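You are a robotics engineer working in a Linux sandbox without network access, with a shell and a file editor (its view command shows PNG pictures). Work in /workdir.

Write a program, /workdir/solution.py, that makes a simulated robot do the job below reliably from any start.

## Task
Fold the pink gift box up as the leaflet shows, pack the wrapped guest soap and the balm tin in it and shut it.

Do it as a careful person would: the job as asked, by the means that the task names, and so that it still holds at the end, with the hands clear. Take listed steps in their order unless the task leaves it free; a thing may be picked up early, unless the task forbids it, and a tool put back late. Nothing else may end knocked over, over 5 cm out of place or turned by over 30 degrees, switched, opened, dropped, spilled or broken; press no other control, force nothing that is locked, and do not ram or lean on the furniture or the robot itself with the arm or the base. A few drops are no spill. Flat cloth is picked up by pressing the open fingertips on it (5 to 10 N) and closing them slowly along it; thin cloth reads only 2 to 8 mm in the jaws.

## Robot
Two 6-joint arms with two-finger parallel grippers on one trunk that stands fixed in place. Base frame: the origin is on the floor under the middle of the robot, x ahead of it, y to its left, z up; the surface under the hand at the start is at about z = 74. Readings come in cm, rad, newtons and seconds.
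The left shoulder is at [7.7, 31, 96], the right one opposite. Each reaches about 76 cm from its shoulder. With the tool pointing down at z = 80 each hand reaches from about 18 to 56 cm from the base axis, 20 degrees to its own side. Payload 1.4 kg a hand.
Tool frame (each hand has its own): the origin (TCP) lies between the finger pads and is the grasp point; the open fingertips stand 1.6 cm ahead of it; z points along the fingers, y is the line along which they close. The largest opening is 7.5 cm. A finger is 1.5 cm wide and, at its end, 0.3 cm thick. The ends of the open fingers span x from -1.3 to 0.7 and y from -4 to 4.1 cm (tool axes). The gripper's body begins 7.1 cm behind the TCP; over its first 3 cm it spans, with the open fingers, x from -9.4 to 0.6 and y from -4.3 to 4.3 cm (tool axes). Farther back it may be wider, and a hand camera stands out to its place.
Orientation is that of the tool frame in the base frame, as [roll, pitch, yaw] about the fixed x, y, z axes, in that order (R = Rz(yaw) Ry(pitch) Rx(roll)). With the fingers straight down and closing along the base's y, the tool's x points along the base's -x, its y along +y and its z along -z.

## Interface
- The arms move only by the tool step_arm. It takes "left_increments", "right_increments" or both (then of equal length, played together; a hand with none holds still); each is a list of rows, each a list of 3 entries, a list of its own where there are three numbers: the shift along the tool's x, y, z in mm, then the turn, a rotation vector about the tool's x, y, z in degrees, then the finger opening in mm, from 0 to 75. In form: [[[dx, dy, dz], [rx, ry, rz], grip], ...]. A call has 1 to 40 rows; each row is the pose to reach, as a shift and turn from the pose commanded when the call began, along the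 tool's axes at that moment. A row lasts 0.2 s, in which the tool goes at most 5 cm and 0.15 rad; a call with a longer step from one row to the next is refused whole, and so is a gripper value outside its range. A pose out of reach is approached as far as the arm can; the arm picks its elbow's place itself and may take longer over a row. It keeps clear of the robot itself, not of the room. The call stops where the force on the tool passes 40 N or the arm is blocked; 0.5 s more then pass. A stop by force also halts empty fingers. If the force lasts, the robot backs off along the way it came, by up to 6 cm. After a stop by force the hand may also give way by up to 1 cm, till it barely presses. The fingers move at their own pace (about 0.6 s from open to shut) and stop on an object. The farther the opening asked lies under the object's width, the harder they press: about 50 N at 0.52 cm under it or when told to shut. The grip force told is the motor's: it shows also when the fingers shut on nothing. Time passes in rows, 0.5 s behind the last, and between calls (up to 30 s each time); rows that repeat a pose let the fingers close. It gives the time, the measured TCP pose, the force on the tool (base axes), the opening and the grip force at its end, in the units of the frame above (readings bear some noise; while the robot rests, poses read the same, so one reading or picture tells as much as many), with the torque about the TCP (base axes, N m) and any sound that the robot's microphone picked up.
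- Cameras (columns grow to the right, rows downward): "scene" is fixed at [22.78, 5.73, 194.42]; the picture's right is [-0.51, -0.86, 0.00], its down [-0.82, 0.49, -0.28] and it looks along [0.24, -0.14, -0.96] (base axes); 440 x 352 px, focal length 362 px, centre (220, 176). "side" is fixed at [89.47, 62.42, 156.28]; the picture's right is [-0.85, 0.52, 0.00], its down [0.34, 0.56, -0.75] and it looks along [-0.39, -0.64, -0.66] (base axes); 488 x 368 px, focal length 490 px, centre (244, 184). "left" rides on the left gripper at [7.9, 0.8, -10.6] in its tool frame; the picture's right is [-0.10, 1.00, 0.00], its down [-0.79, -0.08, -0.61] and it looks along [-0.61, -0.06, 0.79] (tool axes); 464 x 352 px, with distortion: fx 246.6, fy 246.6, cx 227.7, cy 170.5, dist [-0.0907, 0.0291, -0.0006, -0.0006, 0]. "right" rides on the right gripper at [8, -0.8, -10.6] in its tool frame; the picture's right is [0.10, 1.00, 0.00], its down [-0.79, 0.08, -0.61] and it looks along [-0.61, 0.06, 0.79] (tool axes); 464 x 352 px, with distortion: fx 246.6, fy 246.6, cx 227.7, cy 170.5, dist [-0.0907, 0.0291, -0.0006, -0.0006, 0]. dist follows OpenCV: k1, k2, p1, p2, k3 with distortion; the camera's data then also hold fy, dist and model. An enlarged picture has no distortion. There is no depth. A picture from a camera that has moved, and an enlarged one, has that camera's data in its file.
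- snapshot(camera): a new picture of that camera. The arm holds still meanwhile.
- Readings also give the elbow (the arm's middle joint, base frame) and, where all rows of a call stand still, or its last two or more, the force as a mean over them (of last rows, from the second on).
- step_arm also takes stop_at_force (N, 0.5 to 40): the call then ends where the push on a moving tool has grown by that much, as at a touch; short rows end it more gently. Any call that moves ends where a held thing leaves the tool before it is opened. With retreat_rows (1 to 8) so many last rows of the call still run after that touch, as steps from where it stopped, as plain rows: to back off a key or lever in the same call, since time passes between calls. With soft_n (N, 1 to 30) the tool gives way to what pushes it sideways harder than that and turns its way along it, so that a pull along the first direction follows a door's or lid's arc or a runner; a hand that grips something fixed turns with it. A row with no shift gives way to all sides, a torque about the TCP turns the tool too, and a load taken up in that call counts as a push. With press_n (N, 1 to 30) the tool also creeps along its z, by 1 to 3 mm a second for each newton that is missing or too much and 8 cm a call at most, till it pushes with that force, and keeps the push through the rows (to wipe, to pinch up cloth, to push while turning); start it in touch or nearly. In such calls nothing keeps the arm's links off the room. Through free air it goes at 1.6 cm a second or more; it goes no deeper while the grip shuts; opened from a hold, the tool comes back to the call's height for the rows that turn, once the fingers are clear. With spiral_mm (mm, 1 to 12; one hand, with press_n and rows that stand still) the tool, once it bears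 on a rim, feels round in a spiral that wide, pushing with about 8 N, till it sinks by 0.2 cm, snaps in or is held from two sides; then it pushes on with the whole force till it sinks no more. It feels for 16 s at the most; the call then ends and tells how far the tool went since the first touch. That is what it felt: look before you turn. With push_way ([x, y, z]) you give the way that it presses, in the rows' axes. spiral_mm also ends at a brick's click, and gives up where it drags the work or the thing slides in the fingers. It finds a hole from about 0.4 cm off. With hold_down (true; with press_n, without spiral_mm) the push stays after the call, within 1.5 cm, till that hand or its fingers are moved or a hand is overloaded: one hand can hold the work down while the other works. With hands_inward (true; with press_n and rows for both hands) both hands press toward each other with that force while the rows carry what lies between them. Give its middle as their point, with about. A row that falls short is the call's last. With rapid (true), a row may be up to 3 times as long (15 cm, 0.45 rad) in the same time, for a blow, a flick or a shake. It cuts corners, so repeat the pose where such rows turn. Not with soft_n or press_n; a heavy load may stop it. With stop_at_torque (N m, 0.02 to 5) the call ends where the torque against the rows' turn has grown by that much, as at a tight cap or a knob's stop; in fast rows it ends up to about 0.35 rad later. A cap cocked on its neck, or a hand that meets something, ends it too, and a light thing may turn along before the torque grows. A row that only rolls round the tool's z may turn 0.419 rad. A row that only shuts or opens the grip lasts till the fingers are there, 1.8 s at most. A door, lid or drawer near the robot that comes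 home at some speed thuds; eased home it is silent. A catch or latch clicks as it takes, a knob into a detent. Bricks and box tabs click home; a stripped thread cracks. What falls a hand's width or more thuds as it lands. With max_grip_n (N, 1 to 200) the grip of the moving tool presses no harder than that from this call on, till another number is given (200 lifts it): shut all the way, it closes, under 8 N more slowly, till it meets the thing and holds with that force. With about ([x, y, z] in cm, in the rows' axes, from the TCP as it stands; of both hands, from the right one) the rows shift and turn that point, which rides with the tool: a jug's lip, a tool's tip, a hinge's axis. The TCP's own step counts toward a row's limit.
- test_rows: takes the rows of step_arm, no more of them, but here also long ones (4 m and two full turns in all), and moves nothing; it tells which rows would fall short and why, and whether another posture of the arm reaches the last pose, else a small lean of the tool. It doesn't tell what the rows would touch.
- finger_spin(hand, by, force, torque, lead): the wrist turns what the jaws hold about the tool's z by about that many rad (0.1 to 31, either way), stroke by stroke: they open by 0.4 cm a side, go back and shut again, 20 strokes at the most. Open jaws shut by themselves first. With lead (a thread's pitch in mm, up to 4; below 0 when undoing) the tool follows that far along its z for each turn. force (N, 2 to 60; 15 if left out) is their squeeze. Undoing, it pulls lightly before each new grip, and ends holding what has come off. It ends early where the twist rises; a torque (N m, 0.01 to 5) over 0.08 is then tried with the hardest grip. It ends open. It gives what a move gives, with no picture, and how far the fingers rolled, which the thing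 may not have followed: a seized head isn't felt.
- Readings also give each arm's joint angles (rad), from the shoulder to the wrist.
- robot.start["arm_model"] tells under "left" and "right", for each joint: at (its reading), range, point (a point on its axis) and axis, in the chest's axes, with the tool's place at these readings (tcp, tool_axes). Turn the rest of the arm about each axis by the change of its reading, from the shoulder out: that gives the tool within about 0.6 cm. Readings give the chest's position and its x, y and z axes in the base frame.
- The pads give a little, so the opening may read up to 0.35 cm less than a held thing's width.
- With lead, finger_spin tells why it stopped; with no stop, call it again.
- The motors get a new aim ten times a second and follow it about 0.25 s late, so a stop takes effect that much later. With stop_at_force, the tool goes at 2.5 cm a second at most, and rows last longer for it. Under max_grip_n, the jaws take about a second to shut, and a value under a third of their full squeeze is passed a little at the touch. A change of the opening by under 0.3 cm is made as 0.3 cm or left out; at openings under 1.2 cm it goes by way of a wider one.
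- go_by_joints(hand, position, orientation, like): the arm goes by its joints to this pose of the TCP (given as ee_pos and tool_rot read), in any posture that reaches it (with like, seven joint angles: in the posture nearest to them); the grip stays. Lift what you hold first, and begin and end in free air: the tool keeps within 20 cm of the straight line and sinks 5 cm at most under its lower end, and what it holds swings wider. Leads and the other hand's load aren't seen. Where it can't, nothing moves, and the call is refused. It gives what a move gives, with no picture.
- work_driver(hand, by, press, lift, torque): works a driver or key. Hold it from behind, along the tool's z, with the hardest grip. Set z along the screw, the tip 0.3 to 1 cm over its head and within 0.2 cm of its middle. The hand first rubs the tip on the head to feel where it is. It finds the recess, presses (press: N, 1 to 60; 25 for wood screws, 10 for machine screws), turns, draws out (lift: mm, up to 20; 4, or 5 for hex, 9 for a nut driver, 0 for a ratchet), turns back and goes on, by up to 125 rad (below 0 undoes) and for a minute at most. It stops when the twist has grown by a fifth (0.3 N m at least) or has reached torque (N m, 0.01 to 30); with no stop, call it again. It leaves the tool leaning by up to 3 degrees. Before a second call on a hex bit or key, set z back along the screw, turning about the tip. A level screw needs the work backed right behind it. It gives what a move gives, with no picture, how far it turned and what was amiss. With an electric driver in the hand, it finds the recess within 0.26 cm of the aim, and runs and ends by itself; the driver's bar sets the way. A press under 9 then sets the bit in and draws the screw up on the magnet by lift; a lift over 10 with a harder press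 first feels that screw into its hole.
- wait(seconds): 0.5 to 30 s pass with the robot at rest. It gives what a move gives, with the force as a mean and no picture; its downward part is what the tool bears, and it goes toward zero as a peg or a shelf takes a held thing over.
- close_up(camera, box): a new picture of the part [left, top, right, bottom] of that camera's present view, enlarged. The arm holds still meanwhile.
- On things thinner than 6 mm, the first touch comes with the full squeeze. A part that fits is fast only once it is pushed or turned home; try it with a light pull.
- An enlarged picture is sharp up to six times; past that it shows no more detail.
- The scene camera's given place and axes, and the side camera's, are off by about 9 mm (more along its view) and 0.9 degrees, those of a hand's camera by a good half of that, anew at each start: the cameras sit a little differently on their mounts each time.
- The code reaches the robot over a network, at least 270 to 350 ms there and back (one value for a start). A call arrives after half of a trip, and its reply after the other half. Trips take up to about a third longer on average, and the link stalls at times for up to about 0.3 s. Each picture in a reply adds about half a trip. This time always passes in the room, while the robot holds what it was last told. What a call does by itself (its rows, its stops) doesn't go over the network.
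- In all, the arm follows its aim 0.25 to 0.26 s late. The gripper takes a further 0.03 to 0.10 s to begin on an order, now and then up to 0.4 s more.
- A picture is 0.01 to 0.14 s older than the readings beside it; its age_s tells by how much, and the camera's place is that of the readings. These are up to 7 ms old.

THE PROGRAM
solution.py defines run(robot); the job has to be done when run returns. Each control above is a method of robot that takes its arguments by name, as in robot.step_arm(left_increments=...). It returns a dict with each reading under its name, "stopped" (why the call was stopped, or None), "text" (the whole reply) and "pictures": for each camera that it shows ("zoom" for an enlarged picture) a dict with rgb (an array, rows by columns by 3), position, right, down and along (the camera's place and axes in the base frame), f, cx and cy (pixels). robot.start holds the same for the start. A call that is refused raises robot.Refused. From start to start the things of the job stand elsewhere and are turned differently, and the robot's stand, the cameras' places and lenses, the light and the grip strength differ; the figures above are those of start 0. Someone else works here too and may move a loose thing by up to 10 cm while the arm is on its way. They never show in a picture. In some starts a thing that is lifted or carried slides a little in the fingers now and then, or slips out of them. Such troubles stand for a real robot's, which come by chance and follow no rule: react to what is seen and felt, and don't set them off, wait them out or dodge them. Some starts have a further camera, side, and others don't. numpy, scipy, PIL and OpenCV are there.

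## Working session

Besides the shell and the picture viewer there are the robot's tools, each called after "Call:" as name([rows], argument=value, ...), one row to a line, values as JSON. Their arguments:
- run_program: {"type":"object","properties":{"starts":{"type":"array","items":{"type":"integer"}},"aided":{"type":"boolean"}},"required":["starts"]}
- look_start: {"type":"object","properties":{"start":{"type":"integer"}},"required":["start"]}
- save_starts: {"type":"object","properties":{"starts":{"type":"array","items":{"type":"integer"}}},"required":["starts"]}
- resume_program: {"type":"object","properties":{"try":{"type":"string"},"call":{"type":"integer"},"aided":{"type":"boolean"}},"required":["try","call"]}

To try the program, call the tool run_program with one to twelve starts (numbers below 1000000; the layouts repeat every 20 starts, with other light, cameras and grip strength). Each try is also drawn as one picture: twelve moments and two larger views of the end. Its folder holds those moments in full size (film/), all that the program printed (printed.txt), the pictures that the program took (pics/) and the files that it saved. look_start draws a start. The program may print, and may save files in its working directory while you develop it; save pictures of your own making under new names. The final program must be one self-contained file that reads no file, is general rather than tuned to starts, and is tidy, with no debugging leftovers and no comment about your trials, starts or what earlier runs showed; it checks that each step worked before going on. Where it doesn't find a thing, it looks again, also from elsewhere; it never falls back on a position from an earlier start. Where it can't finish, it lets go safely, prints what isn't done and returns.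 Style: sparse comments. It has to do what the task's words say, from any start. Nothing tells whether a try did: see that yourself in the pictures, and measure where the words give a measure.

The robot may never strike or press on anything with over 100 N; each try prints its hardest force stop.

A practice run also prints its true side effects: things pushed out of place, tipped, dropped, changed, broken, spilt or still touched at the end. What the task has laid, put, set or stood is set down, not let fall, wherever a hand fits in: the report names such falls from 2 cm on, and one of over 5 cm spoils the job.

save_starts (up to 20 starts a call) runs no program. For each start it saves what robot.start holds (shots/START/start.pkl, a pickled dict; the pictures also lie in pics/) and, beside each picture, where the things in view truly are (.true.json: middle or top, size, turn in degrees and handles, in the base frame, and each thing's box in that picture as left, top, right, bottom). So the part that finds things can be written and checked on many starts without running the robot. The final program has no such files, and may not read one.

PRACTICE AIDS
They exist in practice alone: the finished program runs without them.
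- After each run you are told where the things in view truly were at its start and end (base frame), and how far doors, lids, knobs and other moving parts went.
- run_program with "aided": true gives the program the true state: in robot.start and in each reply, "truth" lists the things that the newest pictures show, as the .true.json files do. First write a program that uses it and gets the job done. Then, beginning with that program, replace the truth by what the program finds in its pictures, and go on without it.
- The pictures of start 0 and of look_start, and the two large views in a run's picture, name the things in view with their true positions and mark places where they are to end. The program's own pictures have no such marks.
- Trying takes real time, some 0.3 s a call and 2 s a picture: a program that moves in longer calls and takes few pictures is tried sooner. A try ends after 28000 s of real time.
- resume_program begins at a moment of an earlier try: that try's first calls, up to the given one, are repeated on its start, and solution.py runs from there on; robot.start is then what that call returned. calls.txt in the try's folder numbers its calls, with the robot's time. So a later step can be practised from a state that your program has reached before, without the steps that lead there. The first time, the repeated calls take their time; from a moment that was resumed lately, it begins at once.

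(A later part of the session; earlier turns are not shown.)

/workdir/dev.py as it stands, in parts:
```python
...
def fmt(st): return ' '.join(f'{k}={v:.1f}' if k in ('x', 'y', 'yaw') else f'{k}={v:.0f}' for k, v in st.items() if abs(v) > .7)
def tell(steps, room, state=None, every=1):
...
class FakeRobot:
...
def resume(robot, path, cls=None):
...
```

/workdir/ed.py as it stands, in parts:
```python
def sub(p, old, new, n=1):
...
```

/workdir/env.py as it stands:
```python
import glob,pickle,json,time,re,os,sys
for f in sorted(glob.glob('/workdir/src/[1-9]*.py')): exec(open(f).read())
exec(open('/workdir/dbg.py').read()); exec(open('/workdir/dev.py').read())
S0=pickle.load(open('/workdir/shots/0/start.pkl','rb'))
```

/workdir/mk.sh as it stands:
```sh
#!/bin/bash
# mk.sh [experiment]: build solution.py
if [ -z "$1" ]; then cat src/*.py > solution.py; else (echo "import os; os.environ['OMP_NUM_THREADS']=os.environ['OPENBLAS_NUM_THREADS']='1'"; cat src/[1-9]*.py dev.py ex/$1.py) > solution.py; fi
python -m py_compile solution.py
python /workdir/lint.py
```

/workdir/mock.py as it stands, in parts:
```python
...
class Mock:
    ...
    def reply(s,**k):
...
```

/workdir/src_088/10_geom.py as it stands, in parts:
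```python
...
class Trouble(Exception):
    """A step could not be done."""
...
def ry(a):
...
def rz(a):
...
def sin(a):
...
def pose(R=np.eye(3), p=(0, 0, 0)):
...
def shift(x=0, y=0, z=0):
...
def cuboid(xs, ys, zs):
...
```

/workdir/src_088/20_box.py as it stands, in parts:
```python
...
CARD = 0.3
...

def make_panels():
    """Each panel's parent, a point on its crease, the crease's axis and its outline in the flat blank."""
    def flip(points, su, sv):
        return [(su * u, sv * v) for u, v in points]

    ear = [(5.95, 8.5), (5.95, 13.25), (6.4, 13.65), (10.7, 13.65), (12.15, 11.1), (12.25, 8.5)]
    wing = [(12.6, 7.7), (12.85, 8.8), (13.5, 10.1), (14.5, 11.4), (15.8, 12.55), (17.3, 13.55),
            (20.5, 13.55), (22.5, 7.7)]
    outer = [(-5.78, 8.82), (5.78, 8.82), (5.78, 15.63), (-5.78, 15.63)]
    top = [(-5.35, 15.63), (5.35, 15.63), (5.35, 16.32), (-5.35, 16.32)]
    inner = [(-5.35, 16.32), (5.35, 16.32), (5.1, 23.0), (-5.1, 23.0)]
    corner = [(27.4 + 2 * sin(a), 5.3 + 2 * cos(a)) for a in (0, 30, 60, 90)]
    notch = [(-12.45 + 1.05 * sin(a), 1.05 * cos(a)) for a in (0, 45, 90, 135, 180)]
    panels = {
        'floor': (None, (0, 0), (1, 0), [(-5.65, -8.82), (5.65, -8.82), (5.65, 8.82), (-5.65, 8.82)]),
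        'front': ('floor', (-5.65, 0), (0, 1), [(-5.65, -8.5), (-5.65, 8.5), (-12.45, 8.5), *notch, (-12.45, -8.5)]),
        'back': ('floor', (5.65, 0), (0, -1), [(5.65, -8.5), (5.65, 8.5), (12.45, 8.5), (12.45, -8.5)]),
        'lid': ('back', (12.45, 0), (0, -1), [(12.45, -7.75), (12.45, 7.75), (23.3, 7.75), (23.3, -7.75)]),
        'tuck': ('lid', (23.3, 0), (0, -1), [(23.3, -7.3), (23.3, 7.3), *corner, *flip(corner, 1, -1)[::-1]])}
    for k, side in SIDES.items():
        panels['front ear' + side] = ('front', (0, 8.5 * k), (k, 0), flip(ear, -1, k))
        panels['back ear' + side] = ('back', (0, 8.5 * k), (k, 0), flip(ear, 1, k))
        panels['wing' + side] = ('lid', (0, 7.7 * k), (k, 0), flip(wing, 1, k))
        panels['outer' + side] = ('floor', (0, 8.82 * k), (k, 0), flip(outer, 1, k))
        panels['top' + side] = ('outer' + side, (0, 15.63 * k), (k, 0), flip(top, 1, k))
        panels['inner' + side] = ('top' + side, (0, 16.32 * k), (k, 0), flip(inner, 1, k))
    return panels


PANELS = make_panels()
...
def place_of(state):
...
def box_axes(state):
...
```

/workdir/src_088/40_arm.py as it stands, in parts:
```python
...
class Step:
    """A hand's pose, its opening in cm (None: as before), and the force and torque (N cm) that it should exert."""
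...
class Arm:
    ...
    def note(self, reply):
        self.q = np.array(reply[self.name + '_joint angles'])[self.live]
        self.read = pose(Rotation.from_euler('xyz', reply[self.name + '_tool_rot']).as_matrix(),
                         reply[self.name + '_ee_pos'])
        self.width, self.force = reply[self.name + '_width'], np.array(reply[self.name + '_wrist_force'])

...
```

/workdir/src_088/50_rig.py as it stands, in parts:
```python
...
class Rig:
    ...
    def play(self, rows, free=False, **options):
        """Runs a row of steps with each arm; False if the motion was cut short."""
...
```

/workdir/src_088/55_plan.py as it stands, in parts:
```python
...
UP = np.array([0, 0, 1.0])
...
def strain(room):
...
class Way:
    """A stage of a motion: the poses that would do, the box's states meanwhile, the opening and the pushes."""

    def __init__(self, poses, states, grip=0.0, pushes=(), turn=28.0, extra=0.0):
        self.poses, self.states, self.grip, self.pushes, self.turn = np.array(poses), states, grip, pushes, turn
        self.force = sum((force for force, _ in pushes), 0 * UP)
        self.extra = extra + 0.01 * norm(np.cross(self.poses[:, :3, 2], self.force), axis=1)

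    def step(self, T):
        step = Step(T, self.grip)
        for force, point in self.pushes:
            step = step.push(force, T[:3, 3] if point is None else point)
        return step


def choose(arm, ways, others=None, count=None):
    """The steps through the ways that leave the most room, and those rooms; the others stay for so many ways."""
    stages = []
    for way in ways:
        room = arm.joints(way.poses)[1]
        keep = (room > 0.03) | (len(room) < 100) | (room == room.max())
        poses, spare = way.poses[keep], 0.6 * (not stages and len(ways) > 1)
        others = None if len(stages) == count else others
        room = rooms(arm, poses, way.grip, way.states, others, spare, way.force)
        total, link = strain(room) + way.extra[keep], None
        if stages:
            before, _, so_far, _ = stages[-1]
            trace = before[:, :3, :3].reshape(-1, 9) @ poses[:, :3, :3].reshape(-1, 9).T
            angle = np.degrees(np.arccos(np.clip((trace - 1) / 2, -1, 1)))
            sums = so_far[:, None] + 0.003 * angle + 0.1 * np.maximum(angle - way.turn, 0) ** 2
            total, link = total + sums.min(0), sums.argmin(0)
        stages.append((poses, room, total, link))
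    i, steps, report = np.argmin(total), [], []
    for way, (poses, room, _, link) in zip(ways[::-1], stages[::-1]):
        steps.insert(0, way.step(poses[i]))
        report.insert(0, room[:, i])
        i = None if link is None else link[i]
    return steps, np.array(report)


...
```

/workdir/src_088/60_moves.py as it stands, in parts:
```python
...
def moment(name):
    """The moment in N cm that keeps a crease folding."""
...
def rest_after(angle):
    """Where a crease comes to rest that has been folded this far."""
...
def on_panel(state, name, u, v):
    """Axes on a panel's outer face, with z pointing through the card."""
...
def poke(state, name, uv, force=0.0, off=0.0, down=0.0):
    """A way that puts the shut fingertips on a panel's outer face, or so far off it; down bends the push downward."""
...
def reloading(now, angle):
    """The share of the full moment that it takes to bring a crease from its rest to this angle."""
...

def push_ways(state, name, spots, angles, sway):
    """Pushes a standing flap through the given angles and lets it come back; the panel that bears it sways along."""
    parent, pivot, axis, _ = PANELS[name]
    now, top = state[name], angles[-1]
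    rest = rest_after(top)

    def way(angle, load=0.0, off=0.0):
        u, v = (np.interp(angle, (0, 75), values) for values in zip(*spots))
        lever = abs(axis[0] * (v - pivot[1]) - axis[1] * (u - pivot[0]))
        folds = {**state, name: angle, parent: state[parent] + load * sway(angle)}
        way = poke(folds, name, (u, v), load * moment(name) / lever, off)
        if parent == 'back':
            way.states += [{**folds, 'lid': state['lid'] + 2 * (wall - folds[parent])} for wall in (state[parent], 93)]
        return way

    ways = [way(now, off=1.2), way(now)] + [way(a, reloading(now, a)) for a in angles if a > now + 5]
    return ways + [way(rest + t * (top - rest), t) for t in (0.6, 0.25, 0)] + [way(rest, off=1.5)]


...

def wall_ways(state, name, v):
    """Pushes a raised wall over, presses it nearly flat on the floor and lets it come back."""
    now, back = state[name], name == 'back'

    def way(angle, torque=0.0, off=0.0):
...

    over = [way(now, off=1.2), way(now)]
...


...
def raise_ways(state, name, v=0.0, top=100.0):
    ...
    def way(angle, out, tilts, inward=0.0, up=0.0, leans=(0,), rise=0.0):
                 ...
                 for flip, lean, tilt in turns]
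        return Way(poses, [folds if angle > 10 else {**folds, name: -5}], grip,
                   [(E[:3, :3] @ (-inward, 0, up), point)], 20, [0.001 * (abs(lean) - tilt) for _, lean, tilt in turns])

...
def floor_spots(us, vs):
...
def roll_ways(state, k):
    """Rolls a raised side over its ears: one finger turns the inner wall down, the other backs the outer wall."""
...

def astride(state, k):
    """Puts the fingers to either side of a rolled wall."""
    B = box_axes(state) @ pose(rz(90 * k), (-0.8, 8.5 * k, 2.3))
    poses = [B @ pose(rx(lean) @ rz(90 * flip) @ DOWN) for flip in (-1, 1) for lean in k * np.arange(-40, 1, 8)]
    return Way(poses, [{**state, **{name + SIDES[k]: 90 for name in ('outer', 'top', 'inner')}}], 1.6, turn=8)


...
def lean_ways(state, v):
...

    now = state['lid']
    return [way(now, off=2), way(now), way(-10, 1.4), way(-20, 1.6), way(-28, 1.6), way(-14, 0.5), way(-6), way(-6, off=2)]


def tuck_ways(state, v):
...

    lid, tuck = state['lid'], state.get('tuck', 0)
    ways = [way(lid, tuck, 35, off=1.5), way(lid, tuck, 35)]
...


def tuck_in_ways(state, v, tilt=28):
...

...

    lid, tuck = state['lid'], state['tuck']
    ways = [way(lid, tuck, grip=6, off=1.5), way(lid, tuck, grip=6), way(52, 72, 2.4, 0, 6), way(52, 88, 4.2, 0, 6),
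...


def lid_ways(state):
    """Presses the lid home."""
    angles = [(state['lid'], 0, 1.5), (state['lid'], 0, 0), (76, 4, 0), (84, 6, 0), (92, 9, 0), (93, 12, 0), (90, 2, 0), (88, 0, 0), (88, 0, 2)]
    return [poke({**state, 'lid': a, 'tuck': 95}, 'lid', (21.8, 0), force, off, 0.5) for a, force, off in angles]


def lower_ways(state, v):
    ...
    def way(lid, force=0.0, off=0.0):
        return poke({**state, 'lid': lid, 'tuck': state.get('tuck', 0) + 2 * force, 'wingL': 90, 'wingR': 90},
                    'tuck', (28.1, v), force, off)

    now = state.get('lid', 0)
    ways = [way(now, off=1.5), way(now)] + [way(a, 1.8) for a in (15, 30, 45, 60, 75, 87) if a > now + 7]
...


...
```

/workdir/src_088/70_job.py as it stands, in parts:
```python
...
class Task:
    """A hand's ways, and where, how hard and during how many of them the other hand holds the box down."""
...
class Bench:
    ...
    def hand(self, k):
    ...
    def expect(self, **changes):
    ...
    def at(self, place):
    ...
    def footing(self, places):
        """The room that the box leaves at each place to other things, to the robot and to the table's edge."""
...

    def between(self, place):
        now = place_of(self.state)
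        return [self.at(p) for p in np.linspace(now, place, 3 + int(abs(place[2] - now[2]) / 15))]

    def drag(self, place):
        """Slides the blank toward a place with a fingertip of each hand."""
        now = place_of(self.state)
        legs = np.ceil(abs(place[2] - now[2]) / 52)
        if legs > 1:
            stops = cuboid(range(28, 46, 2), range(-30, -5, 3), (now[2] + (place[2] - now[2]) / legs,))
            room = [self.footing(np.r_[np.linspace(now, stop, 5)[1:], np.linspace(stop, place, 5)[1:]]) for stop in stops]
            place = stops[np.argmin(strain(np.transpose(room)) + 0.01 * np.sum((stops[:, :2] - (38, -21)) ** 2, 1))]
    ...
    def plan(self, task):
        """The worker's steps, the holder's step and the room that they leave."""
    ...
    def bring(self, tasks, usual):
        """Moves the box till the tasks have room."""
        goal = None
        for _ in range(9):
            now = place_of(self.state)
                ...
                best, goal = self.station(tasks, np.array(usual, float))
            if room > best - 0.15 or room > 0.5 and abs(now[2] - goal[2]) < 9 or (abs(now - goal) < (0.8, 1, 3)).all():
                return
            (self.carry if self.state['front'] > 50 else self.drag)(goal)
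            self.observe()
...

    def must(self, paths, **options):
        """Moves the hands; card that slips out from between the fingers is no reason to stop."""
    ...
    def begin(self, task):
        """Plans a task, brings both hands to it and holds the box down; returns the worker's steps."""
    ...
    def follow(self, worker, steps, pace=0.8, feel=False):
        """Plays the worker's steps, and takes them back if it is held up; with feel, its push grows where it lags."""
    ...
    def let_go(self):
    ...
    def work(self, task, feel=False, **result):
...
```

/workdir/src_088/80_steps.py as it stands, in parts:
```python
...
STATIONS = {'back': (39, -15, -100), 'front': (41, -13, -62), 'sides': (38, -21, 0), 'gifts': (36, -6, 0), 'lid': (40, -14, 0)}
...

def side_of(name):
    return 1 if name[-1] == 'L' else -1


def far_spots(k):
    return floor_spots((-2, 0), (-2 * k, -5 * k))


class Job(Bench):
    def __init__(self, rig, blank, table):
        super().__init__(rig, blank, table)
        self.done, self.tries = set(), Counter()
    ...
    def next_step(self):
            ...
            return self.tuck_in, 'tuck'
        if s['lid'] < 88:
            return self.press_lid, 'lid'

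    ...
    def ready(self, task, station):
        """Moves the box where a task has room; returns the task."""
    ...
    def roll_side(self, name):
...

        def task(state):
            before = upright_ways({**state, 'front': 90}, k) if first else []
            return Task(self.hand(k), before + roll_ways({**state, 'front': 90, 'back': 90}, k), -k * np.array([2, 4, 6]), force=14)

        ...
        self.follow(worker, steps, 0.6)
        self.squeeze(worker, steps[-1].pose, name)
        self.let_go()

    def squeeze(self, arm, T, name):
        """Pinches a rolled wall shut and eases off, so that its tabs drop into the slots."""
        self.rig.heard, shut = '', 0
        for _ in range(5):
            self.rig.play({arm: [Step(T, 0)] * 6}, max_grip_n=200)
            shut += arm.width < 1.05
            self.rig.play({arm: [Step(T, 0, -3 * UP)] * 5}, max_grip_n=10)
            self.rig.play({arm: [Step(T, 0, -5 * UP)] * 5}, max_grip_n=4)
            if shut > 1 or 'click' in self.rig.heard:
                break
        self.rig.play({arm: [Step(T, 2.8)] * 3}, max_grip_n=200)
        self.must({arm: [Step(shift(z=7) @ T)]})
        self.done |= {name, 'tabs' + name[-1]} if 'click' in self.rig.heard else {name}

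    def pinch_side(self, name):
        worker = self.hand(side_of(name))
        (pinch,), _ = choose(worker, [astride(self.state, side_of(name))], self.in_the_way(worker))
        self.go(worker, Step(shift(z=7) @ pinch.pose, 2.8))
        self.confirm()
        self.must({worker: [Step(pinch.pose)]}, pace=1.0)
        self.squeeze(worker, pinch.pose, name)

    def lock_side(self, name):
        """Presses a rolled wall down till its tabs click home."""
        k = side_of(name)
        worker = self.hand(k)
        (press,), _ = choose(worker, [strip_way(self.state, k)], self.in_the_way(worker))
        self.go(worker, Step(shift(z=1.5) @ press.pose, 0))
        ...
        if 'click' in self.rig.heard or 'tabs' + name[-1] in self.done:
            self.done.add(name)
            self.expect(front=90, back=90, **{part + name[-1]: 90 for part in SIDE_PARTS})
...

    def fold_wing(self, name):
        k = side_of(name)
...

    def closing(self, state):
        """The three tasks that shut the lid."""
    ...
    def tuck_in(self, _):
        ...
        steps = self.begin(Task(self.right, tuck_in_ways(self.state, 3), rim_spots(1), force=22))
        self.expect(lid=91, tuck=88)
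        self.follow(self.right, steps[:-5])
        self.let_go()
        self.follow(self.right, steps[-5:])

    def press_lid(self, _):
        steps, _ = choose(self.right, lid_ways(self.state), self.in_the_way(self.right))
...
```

```bash
cd /workdir && cat > /tmp/p1.py <<'E'
from ed import *
M='src/60_moves.py'
between(M,'def push_ways','def wall_ways','''def push_ways(state, name, top, course):
    """Pushes a standing flap so far and lets it come back.

    The course's rows give for an angle the spot to push on, the sway of the panel that bears the flap and the push's rise."""
    parent, pivot, axis, _ = PANELS[name]
    now, rest, course = state[name], rest_after(top), np.transpose(course)

    def way(angle, load=0.0, off=0.0):
        u, v, sway, rise = (np.interp(angle, course[0], values) for values in course[1:])
        lever = abs(axis[0] * (v - pivot[1]) - axis[1] * (u - pivot[0]))
        folds = {**state, name: angle, parent: state[parent] + load * sway}
        way = poke(folds, name, (u, side_of(name) * v), load * moment(name) / lever, off, -rise)
        if parent == 'back':
            way.states += [{**folds, 'lid': state['lid'] + 2 * (wall - folds[parent])} for wall in (state[parent], 93)]
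        return way

    angles = [a for a in (0, 25, 50, 75, 100, 120, 140, 158) if now + 5 < a < top - 10] + [top]
    ways = [way(now, off=1.2), way(now)] + [way(a, reloading(now, a)) for a in angles]
    return ways + [way(rest + t * (top - rest), t) for t in (0.6, 0.25, 0)] + [way(rest, off=1.5)]


def ear_ways(state, name):
    if 'front' in name:
        return push_ways(state, name, 163, [(0, -7.2, 12.7, 0, 0.5), (50, -7.4, 12.45, 0, 0.5), (100, -7.5, 12.3, 0, 0)])
    sway = min(10, 91 - state['back'])
    return push_ways(state, name, 175, [(60, 8.6, 12.3, sway, 0.25), (90, 8.4, 12.3, sway - 2, 0), (140, 7.7, 12.3, -5, 0)])


def wing_ways(state, name):
    return push_ways(state, name, 174, [(50, 17.8, 11.8, 4, 0), (174, 17.5, 11.9, -6, 0)])


def twist_ways(state, name):
    """Pinches a wing from above and turns it part of the way; a push on it would bend the lid instead."""
    def way(angle, grip=0.0, off=0.0):
        folds = {**state, name: angle}
        T = on_panel(folds, name, 18.7 + off, 11.5 * side_of(name)) @ shift(z=CARD / 2)
        poses = [T @ pose(ry(-90) @ rz(90) @ ry(lean) @ rz(spin)) for lean in range(-60, 61, 10) for spin in (0, 180)]
        return Way(poses, [folds if grip else {**folds, name: -90}], grip, turn=0)

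    now = state[name]
    ways = [way(now, 3.2, 4.5), way(now, 3.2)] + [way(a) for a in (20, 45, 70, 95, 120, 90, 60) if a > now + 5]
    return ways + [way(60, 2.4), way(60, 2.4, 4.5)]


''')
sub(M,"return Way(poses, [folds if angle > 10 else {**folds, name: -5}], grip,","return Way(poses, [{**folds, name: angle + 4 if angle > 10 else -5}], grip,")
sub(M,'''def astride(state, k):
    """Puts the fingers to either side of a rolled wall."""
    B = box_axes(state) @ pose(rz(90 * k), (-0.8, 8.5 * k, 2.3))''','''def astride(state, k, grip=1.6, rise=0.0):
    """Puts the fingers to either side of a rolled wall."""
    B = box_axes(state) @ pose(rz(90 * k), (-0.8, 8.5 * k, 2.3 + rise))''')
sub(M,"for name in ('outer', 'top', 'inner')}}], 1.6, turn=8)","for name in ('outer', 'top', 'inner')}}], grip, turn=8)")
sub(M,"""'tuck': state.get('tuck', 0) + 2 * force, 'wingL': 90, 'wingR': 90},""","""'tuck': state['tuck'] + 2 * force, 'wingL': 85, 'wingR': 85},""")
sub(M,"now = state.get('lid', 0)","now = state['lid']")
sub(M,"lid, tuck = state['lid'], state.get('tuck', 0)","lid, tuck = state['lid'], state['tuck']")
sub('src/20_box.py',"def make_panels():",'''def side_of(name):
    return 1 if name[-1] == 'L' else -1


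def make_panels():''')
P='src/55_plan.py'
sub(P,"0.1 * np.maximum(angle - way.turn, 0) ** 2\n","0.1 * np.maximum(angle - way.turn, 0) ** 2\n            if not way.turn:\n                sums = so_far[:, None] + 1e6 * (1 - np.eye(len(poses)))\n")
sub(P,'''the box's states meanwhile, the opening and the pushes."""''','''the box's states meanwhile, the opening and the pushes.

    The hand may turn so far from the stage before; with no turn it keeps its place in the list of poses."""''')
sub('src/40_arm.py',"self.width, self.force = reply[self.name + '_width'], np.array(reply[self.name + '_wrist_force'])","self.width, self.squeeze = reply[self.name + '_width'], reply[self.name + '_gripper_force']")
J='src/70_job.py'
between(J,'    def between','    def drag','''    def between(self, place):
        """States on a way to a place that bows away from other things."""
        now = place_of(self.state)
        t = np.linspace(0, 1, 5 + int(abs(place[2] - now[2]) / 15))[:, None]
        bows = cuboid((0, -3, 3, -6), (0, -3, 3, -6, -9), (0,))
        ways = now + t * (place - now) + np.sin(np.pi * t) * bows[:, None]
        room = self.footing(ways.reshape(-1, 3)).reshape(len(bows), -1)
        room -= min(0, room[0, 0], room[0, -1])
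        return [self.at(p) for p in ways[np.argmin(strain(room.T) + 0.01 * np.sum(bows ** 2, 1))]]

''')
sub(J,"        goal = None\n","        goal, close = None, 0\n")
sub(J,"""            if room > best - 0.15 or room > 0.5 and abs(now[2] - goal[2]) < 9 or (abs(now - goal) < (0.8, 1, 3)).all():
                return
""","""            close += (abs(now - goal) < (2.5, 2.5, 8)).all() + (abs(now - goal) < (0.8, 1, 3)).all()
            if room > best - 0.15 or room > 0.5 and abs(now[2] - goal[2]) < 9 or close > 1:
                return
""")
sub(J,"(abs(now - goal) < (2.5, 2.5, 8)).all() + (abs(now - goal) < (0.8, 1, 3)).all()","sum((abs(now - goal) < near).all() for near in ((2.5, 2.5, 8), (0.8, 1, 3)))")
S='src/80_steps.py'
sub(S,'''def side_of(name):
    return 1 if name[-1] == 'L' else -1


''','')
sub(S,'''def far_spots(k):
    return floor_spots((-2, 0), (-2 * k, -5 * k))
''','''def far_spots(k):
    return floor_spots((-2, 0), (-2 * k, -5 * k))


def far_grips(k):
    return -k * np.array([2, 4, 6])
''')
sub(S,"roll_ways({**state, 'front': 90, 'back': 90}, k), -k * np.array([2, 4, 6]), force=14)","roll_ways({**state, 'front': 90, 'back': 90}, k), far_grips(k), force=14)")
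between(S,'        self.squeeze(worker, steps[-1].pose, name)','    def lock_side','''        self.squeeze(worker, steps[-1].pose, name)

    def squeeze(self, arm, T, name):
        """Pinches a rolled wall shut, eases off and draws it down, so that its tabs go into the slots."""
        self.rig.heard, shut = '', 0
        for _ in range(7):
            self.rig.play({arm: [Step(T, 0)] * 6}, max_grip_n=200)
            self.rig.play({arm: [Step(T, 0, -3 * UP)] * 5}, max_grip_n=10)
            if arm.squeeze > 20:
                self.rig.play({arm: [Step(T, 0)] * 2 + [Step(T, 1.3)] * 3}, max_grip_n=200)
                continue
            shut += arm.width < 1.05
            for force in (5, 8, 11) if shut else (5,):
                if 'click' not in self.rig.heard:
                    self.rig.play({arm: [Step(T, 0, -force * UP)] * 5}, max_grip_n=4)
            if shut > 2 or 'click' in self.rig.heard:
                break
        self.rig.play({arm: [Step(T, 0, -4 * UP), *[Step(T, 2.8, -4 * UP)] * 3]}, max_grip_n=200)
        self.done |= {name, 'tabs' + name[-1]} if 'click' in self.rig.heard else {name}
        self.must({arm: [Step(shift(z=7) @ T)]})
        self.let_go()

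    def pinch_side(self, name):
        k = side_of(name)
        task = self.ready(lambda s: Task(self.hand(k), [astride(s, k, 2.8, 7), astride(s, k, 2.8)], far_grips(k), force=14), 'sides')
        steps = self.begin(task)
        self.follow(task.worker, steps, 1.0)
        self.squeeze(task.worker, steps[-1].pose, name)

''')
between(S,'    def fold_wing','    def closing','''    def wing_tasks(self, state, name):
        """The tasks that turn a wing part of the way and push it home."""
        k, turned = side_of(name), state[name] > 45
        ways = [twist_ways(state, name), wing_ways(state if turned else {**state, name: 60}, name)][int(turned):]
        return [Task(self.hand(k), some, k * np.array([-5, -2.5, 0])) for some in ways]

    def fold_wing(self, name):
        self.bring(lambda state: self.wing_tasks(state, name), STATIONS['lid'])
        task, *more = self.wing_tasks(self.state, name)
        if not more:
            return self.work(task, True, **{name: 90})
        down, *steps = self.begin(task)
        self.follow(task.worker, [down])
        self.must({task.worker: [Step(down.pose, 0)]}, hold=4)
        if not 0.1 < task.worker.width < 0.6:
            raise Trouble('the wing was not gripped')
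        self.expect(**{name: 60})
        self.follow(task.worker, steps)
        self.let_go()

''')
sub(S,"        if s['lid'] < 88:\n","        if s['lid'] < 88 or 'lid' not in self.done:\n")
sub(S,"""        self.expect(lid=91, tuck=88)
        self.follow(self.right, steps[1:])
""","""        self.expect(lid=91, tuck=88)
        self.follow(self.right, steps[1:])
        self.done.add('lid')
""")
sub(S,"""    def press_lid(self, _):""","""    def press_lid(self, name):""")
sub(S,"self.done.add('lid')","self.done.add(name)")
sub(M,"(76, 4, 0), (84, 6, 0), (92, 9, 0), (93, 12, 0), (90, 2, 0), (88, 0, 0), (88, 0, 2)]\n","]\n    angles += [(a, force, 0) for a, force in ((76, 4), (84, 6)) if a > state['lid']]\n    angles += [(92, 9, 0), (93, 12, 0), (90, 2, 0), (88, 0, 0), (88, 0, 2)]\n")
sub(M,"(state['lid'], 0, 0), ]","(state['lid'], 0, 0)]")
E
python /tmp/p1.py; grep -n "\.force\b" src/*.py dev.py | grep -i "arm\.force\|self\.force" ; ./mk.sh full; export OMP_NUM_THREADS=1 OPENBLAS_NUM_THREADS=1; ls runs/088_start1/ck_08* runs/088_start0/ck_08*; cat > t60.py <<'E'
from env import *
job=resume(FakeRobot(S0),'088_start0/ck_0872.pkl' if len(sys.argv)<2 else sys.argv[1]); print(fmt(job.state))
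for name in 'wingL','wingR':
  for p in [place_of(job.state),(40,-14,0),(38,-20,0),(36,-8,0),(40,-14,14),(40,-14,-14)]:
    job.state=job.at(p); t=time.time(); r=[job.plan(t) for t in job.wing_tasks(job.state,name)]; print(name,np.round(p),[(q[2][:-1].min(0).round(1),q[2][-1].round(1)) for q in r],round(time.time()-t))
    if tuple(p)==(40,-14,0): tell(r[0][0]+[r[0][1]],r[0][2],job.state)
  job.state['wingL']=90
E
python t60.py $(cd runs; ls 088_start0/ck_08*.pkl | tail -1) | sed 's/array//g; s/  */ /g'
```

```text
src/40_arm.py:23:        self.pose, self.grip, self.force, self.torque = pose, grip, np.array(force, float), np.array(torque, float)
src/40_arm.py:27:                    self.force + t * (other.force - self.force), self.torque + t * (other.torque - self.torque))
src/40_arm.py:31:        return Step(self.pose, self.grip, self.force + force, self.torque + np.cross(point - self.pose[:3, 3], force))
src/40_arm.py:34:        return Step(T @ self.pose, self.grip, T[:3, :3] @ self.force, T[:3, :3] @ self.torque)
src/55_plan.py:71:        self.force = sum((force for force, _ in pushes), 0 * UP)
src/55_plan.py:72:        self.extra = extra + 0.01 * norm(np.cross(self.poses[:, :3, 2], self.force), axis=1)
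src/70_job.py:15:        self.worker, self.ways, self.spots, self.held, self.force = worker, ways, spots, held, force
runs/088_start0/ck_0827.key
runs/088_start0/ck_0827.pkl
runs/088_start0/ck_0838.key
runs/088_start0/ck_0838.pkl
runs/088_start0/ck_0869.key
runs/088_start0/ck_0869.pkl
runs/088_start0/ck_0883.key
runs/088_start0/ck_0883.pkl
runs/088_start1/ck_0803.key
runs/088_start1/ck_0803.pkl
runs/088_start1/ck_0816.key
runs/088_start1/ck_0816.pkl
runs/088_start1/ck_0844.key
runs/088_start1/ck_0844.pkl
runs/088_start1/ck_0874.key
runs/088_start1/ck_0874.pkl
front=90 back=90 lid=-6 front earL=90 back earL=90 wingL=1 outerL=90 topL=90 innerL=90 front earR=90 back earR=90 outerR=90 topR=90 innerR=90 x=36.2 y=-14.9 yaw=-1.1
wingL [ 36. -15. -1.] [(([-0.5, 2.5, 2. , 1.2]), ([1.7, 2.5, 0.2, 0.1])), (([1.3, 1.4, 2. , 1.2]), ([2. , 2.3, 1.7, 1.8]))] 1
wingL [ 40 -14 0] [(([-0.5, 2.3, 2. , 2.7]), ([ 1.6, 3.8, -0.4, 0.1])), (([1.4, 2.4, 2. , 1.2]), ([1.9, 3.6, 1.9, 1.8]))] 1
 p 6.7 11.5 17.6 az -92 tilt 60 spin -7 [2. 2. 2. 2.]
 p 6.2 11.5 13.2 az -92 tilt 60 spin -7 [2. 2. 2. 2.]
 p 5.0 11.3 13.3 az -74 tilt 58 spin -7 [2. 2. 2. 2.]
 p 3.7 10.4 13.5 az -48 tilt 56 spin -5 [2. 2. 2. 2.]
 p 2.8 9.0 13.5 az -21 tilt 54 spin -3 [2. 2. 2. 2.]
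 p 2.6 7.4 13.6 az 5 tilt 54 spin 1 [2. 2. 2. 2.]
 p 3.1 5.8 13.5 az 32 tilt 55 spin 4 [-0.5 2. 2. 2. ]
 p 2.5 7.7 13.6 az -0 tilt 54 spin -0 [2. 2. 2. 2.]
 p 3.1 9.6 13.5 az -32 tilt 55 spin -4 [2. 2. 2. 2.]
 p 3.1 9.6 13.5 az -32 tilt 55 spin -4 [2. 2. 2. 2.]
 p 3.5 9.6 18.0 az -32 tilt 55 spin -4 [2. 2. 2. 2.]
 p -5.7 -5.0 4.4 az 89 tilt 45 spin -1 [ 1.6 2. -0.4 0.1]
wingL [ 38 -20 0] [(([-2.5, 2. , 2. , 2. ]), ([ 0.9, 3.4, -0.1, 0.1])), (([2.7, 3.4, 2. , 1.5]), ([1.9, 3.2, 1.2, 1.8]))] 1
wingL [36 -8 0] [(([1.3, 2.3, 0.4, 1.2]), ([1.2, 2.1, 0.2, 0.1])), (([2. , 2.6, 2. , 1.5]), ([2.3, 2.4, 2. , 2.7]))] 1
wingL [ 40 -14 14] [(([-1.3, 3.3, 2. , 0.3]), ([2.2, 4.3, 0.3, 1.8])), (([2.3, 2.5, 2. , 1.5]), ([2.2, 4.3, 1.1, 1.8]))] 1
wingL [ 40 -14 -14] [(([-0.1, 2.3, 2. , 2.7]), ([1.1, 2.2, 0.3, 0.1])), (([2.1, 3.9, 2. , 1.2]), ([1.6, 2.6, 1.8, 1.8]))] 1
wingR [ 40 -14 -14] [(([1.4, 3.7, 0.7, 0.3]), ([1. , 3.5, 0. , 1.5])), (([1.3, 1.7, 2. , 1.4]), ([1.8, 3. , 1.8, 1.4]))] 1
wingR [ 40 -14 0] [(([0.5, 4.2, 0.7, 0.3]), ([ 0.7, 3. , -0.1, 1.5])), (([1.3, 3.5, 2. , 1.5]), ([1.7, 2.7, 1.7, 1.4]))] 1
 p 6.8 -11.5 17.6 az 101 tilt 31 spin 12 [0.5 2. 2. 2. ]
 p 6.3 -11.5 13.2 az 101 tilt 31 spin 12 [1.2 2. 2. 1.8]
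 p 5.0 -11.3 13.3 az 81 tilt 28 spin 12 [2. 2. 2. 1.8]
 p 3.7 -10.4 13.5 az 54 tilt 26 spin 10 [2. 2. 2. 1.5]
 p 2.8 -9.0 13.5 az 25 tilt 24 spin 5 [2. 2. 2. 1.3]
 p 2.6 -7.4 13.6 az -6 tilt 24 spin -1 [2. 2. 2. 0.9]
 p 3.1 -5.8 13.5 az -37 tilt 25 spin -7 [2. 2. 0.7 0.3]
 p 2.5 -7.7 13.6 az 0 tilt 24 spin 0 [2. 2. 2. 1.]
 p 3.1 -9.6 13.5 az 37 tilt 25 spin 7 [2. 2. 2. 1.4]
 p 3.1 -9.6 13.5 az 37 tilt 25 spin 7 [2. 2. 2. 1.4]
 p 3.5 -9.6 18.0 az 37 tilt 25 spin 7 [2. 2. 2. 2.]
 p -5.7 5.0 4.4 az -89 tilt 30 spin 1 [ 0.7 2. -0.1 1.5]
wingR [ 38 -20 0] [(([0.2, 3.7, 2. , 0.3]), ([ 0.5, 2.3, -0.1, 1.5])), (([1.9, 5. , 1.6, 1.4]), ([1. , 2.2, 1.7, 1.4]))] 2
wingR [36 -8 0] [(([1.2, 3. , 0.7, 0.3]), ([ 0.9, 2.3, -0.1, 1.5])), (([1.5, 2.1, 2. , 1.5]), ([1.9, 2.6, 1.7, 1.4]))] 1
wingR [ 40 -14 14] [(([-0.8, 4.8, 2. , 0.3]), ([ 0.5, 2.5, -0.4, 1.5])), (([1.4, 5.7, 1.8, 1.5]), ([1.6, 2.4, 1.9, 1.4]))] 2
wingR [ 40 -14 -14] [(([1.4, 3.7, 0.7, 0.3]), ([1. , 3.5, 0. , 1.5])), (([1.3, 1.7, 2. , 1.4]), ([1.8, 3. , 1.8, 1.4]))] 1
```

```bash
cd /workdir && python - <<'E'
from ed import *
M='src/60_moves.py'
sub(M,"(20, 45, 70, 95, 120, 90, 60)","(20, 45, 65, 85, 104, 78, 52)")
sub(M,"[way(60, 2.4), way(60, 2.4, 4.5)]","[way(52, 2.4), way(52, 2.4, 4.5)]")
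S='src/80_steps.py'
sub(S,"state[name] > 45\n","state[name] > 38\n")
sub(S,"{**state, name: 60}","{**state, name: 50}")
sub(S,"self.expect(**{name: 60})","self.expect(**{name: 50})")
sub(S,"k * np.array([-5, -2.5, 0])) for some","k * np.array([-7, -5, -2.5, 0])) for some")
E
export OMP_NUM_THREADS=1 OPENBLAS_NUM_THREADS=1; sed -i 's/if tuple(p)==(40,-14,0): tell(r\[0\]\[0\]+\[r\[0\]\[1\]\],r\[0\]\[2\],job.state)/tell([r[0][0][5],r[0][1]],r[0][2][[5,-1]],job.state)/; s/(40,-14,-14)\]/(40,-14,-14),(40,-8,-12),(43,-8,0)]/' t60.py; python t60.py 088_start0/ck_0883.pkl | sed 's/array//g; s/  */ /g; s/[][(),]//g' | paste - - - | cut -c1-230
```

```text
front=90 back=90 lid=-6 front earL=90 back earL=90 wingL=1 outerL=90 topL=90 innerL=90 front earR=90 back earR=90 outerR=90 topR=90 innerR=90 x=36.2 y=-14.9 yaw=-1.1	wingL  36. -15. -1. 1.4 2.4 1.3 1.7 2.  2.3 0.9 1.8 2.5 3.  2.  
 p -5.7 -5.0 4.4 az 89 tilt 30 spin -1 2. 2. 0.9 1.8	wingL  40 -14 0 1.7 2.6 1.2 2.7 1.4 3.6 1.  1.9 2.7 3.9 2.  1.4 2.6 3.9 1.1 1.7 1	 p 2.6 8.0 13.6 az -6 tilt 44 spin -1 2. 2. 2. 2.
 p -5.7 -2.5 4.4 az 89 tilt 45 spin -1 1.4 2. 1. 1.9	wingL  38 -20 0 0.6 1.7 2.  2.7 1.4 3.3 0.1 1.9 2.7 3.4 2.  1.4 2.6 3.2 1.4 1.7 1	 p 2.6 8.0 13.6 az -5 tilt 54 spin -1 2. 1.8 2. 2. 
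 p -5.7 -2.5 4.4 az 89 tilt 45 spin -1 1.4 2. 0.1 1.9	wingL 36 -8 0 2.2 1.6 2.  2.7 1.  2.  0.8 1.9 2.  2.6 2.  1.4 2.3 2.4 2.  2.6 1	 p 2.6 8.0 13.6 az -5 tilt 54 spin -1 2. 1.6 2. 2. 
 p -5.7 -2.5 4.4 az 89 tilt 45 spin -1 1. 2. 0.8 1.9	wingL  40 -14 14 0.8 2.1 2.  2.7 0.6 4.6 0.8 0.1 2.2 2.5 2.  1.2 2.4 3.7 1.5 1.7 1	 p 2.6 8.0 13.6 az -5 tilt 54 spin -1 2. 2. 2. 2.
 p -5.7 -5.0 4.4 az 89 tilt 45 spin -1 0.6 2. 0.8 0.1	wingL  40 -14 -14 -0.1 2.4 2.  2.7 1.6 2.6 0.6 1.8 2.7 5.  2.  1.4 2.3 3.2 2.  2.8 1	 p 2.6 8.0 13.6 az -5 tilt 54 spin -1 2. 2. 2. 2.
 p -5.7 -5.0 4.4 az 89 tilt 30 spin -1 1.6 2. 0.6 1.8	wingL  40 -8 -12 0.7 3.  2.  2.7 1.3 2.7 0.6 1.8 2.4 4.6 1.8 1.5 2.2 3.2 1.9 3.1 1	 p 2.6 8.0 13.6 az -5 tilt 54 spin -1 2. 2. 2. 2.
 p -5.7 -5.0 4.4 az 89 tilt 30 spin -1 1.3 2. 0.6 1.8	wingL 43 -8 0 2.1 3.  2.  2.7 1.  4.3 0.8 1.9 2.7 4.1 2.  1.4 2.2 4.6 2.  2.3 0	 p 2.6 8.0 13.6 az -5 tilt 54 spin -1 2. 2. 2. 2.
 p -5.7 -2.5 4.4 az 89 tilt 45 spin -1 1. 2. 0.8 1.9	wingR 43 -8 0 0.5 4.1 2.  2.7 0.9 4.  0.5 1.5 1.8 3.9 2.  1.4 1.8 3.6 1.7 1.3 1	 p 2.6 -8.0 13.6 az 6 tilt 44 spin 1 2. 2. 2. 2.
 p -5.7 5.0 4.4 az -89 tilt 30 spin 1 0.9 2. 0.5 1.5	wingR  40 -14 0 0.5 4.3 2.  0.7 0.7 3.  0.4 1.5 1.3 3.5 2.  1.4 1.7 2.7 1.7 1.3 1	 p 2.6 -8.0 13.6 az 6 tilt 24 spin 1 2. 2. 2. 1.1
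 p -5.7 5.0 4.4 az -89 tilt 30 spin 1 0.7 2. 0.4 1.5	wingR  38 -20 0 0.2 3.7 2.  0.7 0.5 2.3 0.5 1.5 1.9 5.  2.  1.4 1.  2.2 1.7 1.3 1	 p 2.6 -8.0 13.6 az 6 tilt 24 spin 1 2. 2. 2. 1.1
 p -5.7 5.0 4.4 az -89 tilt 30 spin 1 0.5 2. 0.5 1.5	wingR 36 -8 0 1.2 3.  0.4 0.7 0.9 2.3 0.4 1.5 1.5 2.1 2.  1.4 1.9 2.6 1.7 1.3 1	 p 2.6 -8.0 13.6 az 6 tilt 24 spin 1 2. 2. 1.6 1.1
 p -5.7 5.0 4.4 az -89 tilt 30 spin 1 0.9 2. 0.4 1.5	wingR  40 -14 14 -0.8 4.7 2.  0.7 0.5 2.5 0.5 1.5 1.3 5.7 2.  1.5 1.6 2.4 1.9 1.3 1	 p 2.6 -8.0 13.6 az 6 tilt 24 spin 1 2. 2. 2. 1.1
 p -5.7 5.0 4.4 az -89 tilt 30 spin 1 0.5 2. 0.5 1.5	wingR  40 -14 -14 1.5 3.  2.  1.7 1.  3.5 0.6 1.5 1.3 1.7 2.  1.2 1.8 3.  1.8 1.3 1	 p 2.6 -8.0 13.6 az 6 tilt 34 spin 1 2. 2. 2. 2.
 p -5.7 5.0 4.4 az -89 tilt 30 spin 1 1. 2. 0.6 1.5	wingR  40 -8 -12 2.  3.  2.  1.7 1.2 4.  0.6 1.5 1.7 2.4 2.  1.5 1.9 3.4 1.6 1.3 1	 p 2.6 -8.0 13.6 az 6 tilt 34 spin 1 2. 2. 2. 2.
 p -5.7 5.0 4.4 az -89 tilt 30 spin 1 1.2 2. 0.6 1.5	wingR 43 -8 0 0.5 4.1 2.  2.7 0.9 4.  0.5 1.5 1.8 3.9 2.  1.4 1.8 3.6 1.7 1.3 1	 p 2.6 -8.0 13.6 az 6 tilt 44 spin 1 2. 2. 2. 2.
 p -5.7 5.0 4.4 az -89 tilt 30 spin 1 0.9 2. 0.5 1.5		
```

```bash
cd /workdir; ./mk.sh go; cat mock.py | head -60; export OMP_NUM_THREADS=1 OPENBLAS_NUM_THREADS=1; time python mock.py 088_start13/ck_0323.pkl 2500
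```

```text
# kinematic dry run: python mock.py RUN/ck_x.pkl [ex]   (catches Python errors only)
exec(open('/workdir/env.py').read())
os.makedirs('/tmp/mock',exist_ok=True); os.chdir('/tmp/mock'); os.system('rm -rf /tmp/mock/*')
class Mock:
    Refused=Exception
    def __init__(s): s.start=S0; s.t=0
    def reply(s,**k):
        r=dict(clock=s.t,text='',stopped=None,pictures={**S0['pictures'],'zoom':S0['pictures']['scene']})
        for a in job.rig.arms:
            T=a.order(Step(a.step.pose)); q=a.joints(T@TIP)[0]; T=a.chain(q)[0]; g=a.step.grip
            if g==0 and 'pack' in (job.tag or ''): g=job.gifts[job.tag[5:]].size[1]
            r.update({a.name+'_joint angles':np.insert(q,2,0),a.name+'_ee_pos':T[:3,3],a.name+'_tool_rot':Rotation.from_matrix(T[:3,:3]).as_euler('xyz'),a.name+'_width':g,a.name+'_wrist_force':[0,0,0]})
        if 'lock' in (job.tag or ''): r['text']='click click'
        return r
    def step_arm(s,**k): s.t+=1; r=s.reply(); r['pictures']={}; return r
    snapshot=close_up=wait=reply
class Dry(Dev):
    def true_state(s): return dict(s.state)
    def ck(s): ck_key(s.rig)
    def track(s,views,free): return dict(s.state),True
    def overhead(s,m): return None
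    def spot(s,gift,views,centre,reach,cell=.25):
        if gift.pose is None: gift.pose=pose(rz(20),(36,12+9*gift.round,74.6))
        return True
job=resume(Mock(),sys.argv[1],Dry)
finish(job); print(open('log.txt').read()[-int(sys.argv[2]) if len(sys.argv)>2 else -1500:])Traceback (most recent call last):
  File "/workdir/mock.py", line 26, in <module>
    finish(job); print(open('log.txt').read()[-int(sys.argv[2]) if len(sys.argv)>2 else -1500:])
    ~~~~~~^^^^^
  File "<string>", line 148, in finish
  File "<string>", line 71, in run
  File "<string>", line 136, in fold_ear
  File "<string>", line 91, in ready
  File "<string>", line 266, in bring
  File "<string>", line 116, in carry
  File "<string>", line 199, in carry
  File "<string>", line 70, in rest
  File "<string>", line 47, in go
  File "<string>", line 61, in play
  File "<string>", line 89, in note
KeyError: 'left_gripper_force'

real	0m4.583s
user	0m4.381s
sys	0m0.191s
```

```bash
cd /workdir && sed -i "s/a.name+'_wrist_force':\[0,0,0\]/a.name+'_gripper_force':0/; s/            r.update({a.name+'_joint/            if g==0 and 'wing' in (job.tag or ''): g=.25\n&/" mock.py; export OMP_NUM_THREADS=1 OPENBLAS_NUM_THREADS=1; time python mock.py 088_start13/ck_0323.pkl 10 ; cp /tmp/mock/log.txt /tmp/l.txt; grep -o "# [a-z_]* [a-zA-Z ]*\|room \[[^]]*\] \[[^]]*\]\|carry \[[^]]*\]" /tmp/l.txt | tr '\n' ' ' | sed 's/#/\n/g; s/  */ /g'
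```

```text
DONE None t=506 n=899 cpu=170 {('fold_wing', 'wingL'): 2, ('fold_wing', 'wingR'): 2}
897 t504]


 fold_ear front earL carry room [1.3 1.3 1.2 0.9] [2.5 1.4 1.5 1.3] 
 fold_ear back earL room 
 fold_ear front earR carry room [1.9 1.4 1.8 0.9] [0.8 2.2 1.7 1.2] 
 fold_ear back earR carry room [0.9 1.3 1.1 0.4] [1. 2.1 1. 1.1] 
 raise_side outerL carry room [0.7 1.5 0.7 0.5] [2.5 1.8 1.8 0.8] 
 roll_side innerL carry room [0.6 1.7 1.6 0.2] [1.5 3.3 0.9 1.2] 
 lock_side topL 
 raise_side outerR room 
 roll_side innerR room 
 lock_side topR 
 pack tin carry 
 pack soap 
 fold_wing wingL room 
 fold_wing wingL room 
 fold_wing wingR room 
 fold_wing wingR room 
 lower_lid lid carry room [1.2 1.2 1.3 0.7] [1. 3. 0.9 0.6] 
 crease_tuck tuck room 
 tuck_in tuck room 
 press_lid lid 
real	2m51.337s
user	2m49.307s
sys	0m1.042s
```

```bash
cd /workdir && ./mk.sh go
```

```text
(no output)
```

Call:
resume_program(try="088_start0", call=883, aided=true)

```text
start 0: the program ran to its end; ended at 2108 s after 46 calls; force stops 0; side effects: gift balm was dropped, not set down; picture: runs/090_start0/film.png
truly, at the start (base frame, cm): pink gift box middle [34.4, -16.0, 74.1], turned -79.0 degrees; wrapped guest soap middle [47.0, 21.3, 75.4], turned -112.0 degrees; pink gift box inside top [34.8, -15.9, 74.3], turned -79.0 degrees; balm tin middle [43.5, 12.5, 75.3], turned -112.0 degrees; pink gift box back wall middle [43.3, -14.3, 74.1], turned to -0.0 degrees (shut 90.0, open 0.0); pink gift box front wall middle [25.5, -17.7, 74.1], turned to 0.0 degrees (shut 90.0, open 0.0); pink gift box right outer wall middle [36.7, -28.0, 74.1], turned to -0.0 degrees (shut 90.0, open 0.0); pink gift box right back ear middle [45.2, -25.1, 74.1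], turned to 0.0 degrees (shut 90.0, open 0.0); pink gift box left outer wall middle [32.1, -3.9, 74.1], turned to -0.0 degrees (shut 90.0, open 0.0); pink gift box left back ear middle [41.1, -3.5, 74.1], turned to 0.0 degrees (shut 90.0, open 0.0); pink gift box right front ear middle [27.7, -28.5, 74.1], turned to -0.0 degrees (shut 90.0, open 0.0); pink gift box right wall top middle [37.4, -31.7, 74.1], turned to 0.0 degrees (shut 90.0, open 0.0); pink gift box left front ear middle [23.6, -6.8, 74.1], turned to -0.0 degrees (shut 90.0, open 0.0); pink gift box lid middle [52.0, -12.6, 74.1], turned to -0.0 degrees (shut 90.0, open 0.0); pink gift box left wall top middle [31.4, -0.3, 74.1], turned to 0.0 degrees (shut 90.0, open 0.0); pink gift box right inner wall middle [38.1, -35.3, 74.1], turned to 0.0 degrees (shut 90.0, open 0.0)
truly, at the end (base frame, cm): pink gift box middle [35.9, -17.6, 74.1], turned -91.0 degrees; wrapped guest soap middle [47.0, 21.3, 75.4], turned -112.0 degrees; pink gift box inside top [36.3, -17.6, 74.3], turned -91.0 degrees; balm tin middle [68.1, -52.3, 29.3], turned -145.0 degrees; pink gift box tuck flap middle [43.4, -17.7, 94.8], turned to -0.7 degrees (shut 90.0, open 0.0); pink gift box left lid wing middle [42.4, -7.5, 86.4], turned to 0.4 degrees (shut 90.0, open 0.0); pink gift box lid middle [42.3, -17.7, 86.4], turned to -7.0 degrees (shut 90.0, open 0.0); pink gift box left wall top middle [36.0, -9.1, 81.0], turned to 90.3 degrees (shut 90.0, open 0.0); bamboo tray middle [45.4, 17.4, 74.6], turned -112.0 degrees; pink gift box back wall middle [41.5, -17.7, 77.6], turned to 89.5 degrees (shut 90.0, open 0.0); pink gift box left outer wall middle [36.0, -8.7, 77.6], turned to 89.6 degrees (shut 90.0, open 0.0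); small red t-shirt middle [74.6, 0.4, 75.1], its own corners (two of the hem, then the upper outer ends) [[85.5, 3.1, 75.2], [85.5, -4.4, 74.8], [77.6, -6.2, 74.9], [77.4, 6.8, 75.1]], the middle of its top edge [85.8, 0.9, 74.8], 27% lying open; pink gift box right lid wing middle [42.1, -27.9, 86.4], turned to -0.0 degrees (shut 90.0, open 0.0); pink gift box right wall top middle [35.8, -26.1, 81.0], turned to 90.4 degrees (shut 90.0, open 0.0); pink gift box front wall middle [30.2, -17.5, 77.5], turned to 89.5 degrees (shut 90.0, open 0.0); pink gift box right inner wall middle [35.8, -25.7, 77.6], turned to 89.0 degrees (shut 90.0, open 0.0)
truly, parts that move: pink gift box back wall turns from 90 (shut) to 0 (open) degrees: -0 at the start, -0 to 92.4 on the way, 89.5 at the end; pink gift box front wall turns from 90 (shut) to 0 (open) degrees: 0 at the start, 0 to 92.4 on the way, 89.5 at the end; pink gift box right outer wall turns from 90 (shut) to 0 (open) degrees: -0 at the start, -0 to 90.4 on the way, 89.6 at the end; pink gift box right back ear turns from 90 (shut) to 0 (open) degrees: 0 at the start, 0 to 90.3 on the way, 89.5 at the end; pink gift box left outer wall turns from 90 (shut) to 0 (open) degrees: -0 at the start, -0 to 90.4 on the way, 89.6 at the end; pink gift box left back ear turns from 90 (shut) to 0 (open) degrees: 0 at the start, 0 to 90.1 on the way, 89.5 at the end; pink gift box right front ear turns from 90 (shut) to 0 (open) degrees: -0 at the start, -0 to 90.1 on the way, 89.5 at the end; pink gift box right wall top turns from 90 (shut) to 0 (open) degrees: 0 at the start, 0 to 98.8 on the way, 90.4 at the end
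Trying again, as the box has moved
FAILED the box was not seen clearly lower_lid lid t=2106 n=1135 cpu=27 {('fold_ear', 'front earL'): 2, ('fold_wing', 'wingL'): 2, ('lower_lid', 'lid'): 2}
```

```bash
cd /workdir; ./lg.py '090:*' - 300 full | cut -c1-330
```

```text
== 090_start0
resumed /workdir/runs/088_start13/ck_1089.key lower_lid lid carry [40 -20 0] MOVED [27.9 23.9 14.4] err [31 27.9 27.9] !! back off err1111 lid+109 tuck+75 wL+81 wR+85 x+31.6 y+27.9 yaw+31.0 UNCLEAR err1118 lid+106 tuck+85 wL+84 wR+84 x+33.5 y+29.1 yaw+30.6 UNCLEAR err1127 lid+103 tuck+67 wL+91 wR+ => 
```

```bash
cd /workdir; ./mk.sh full; cp -r src src_091
```

```text
(no output)
```

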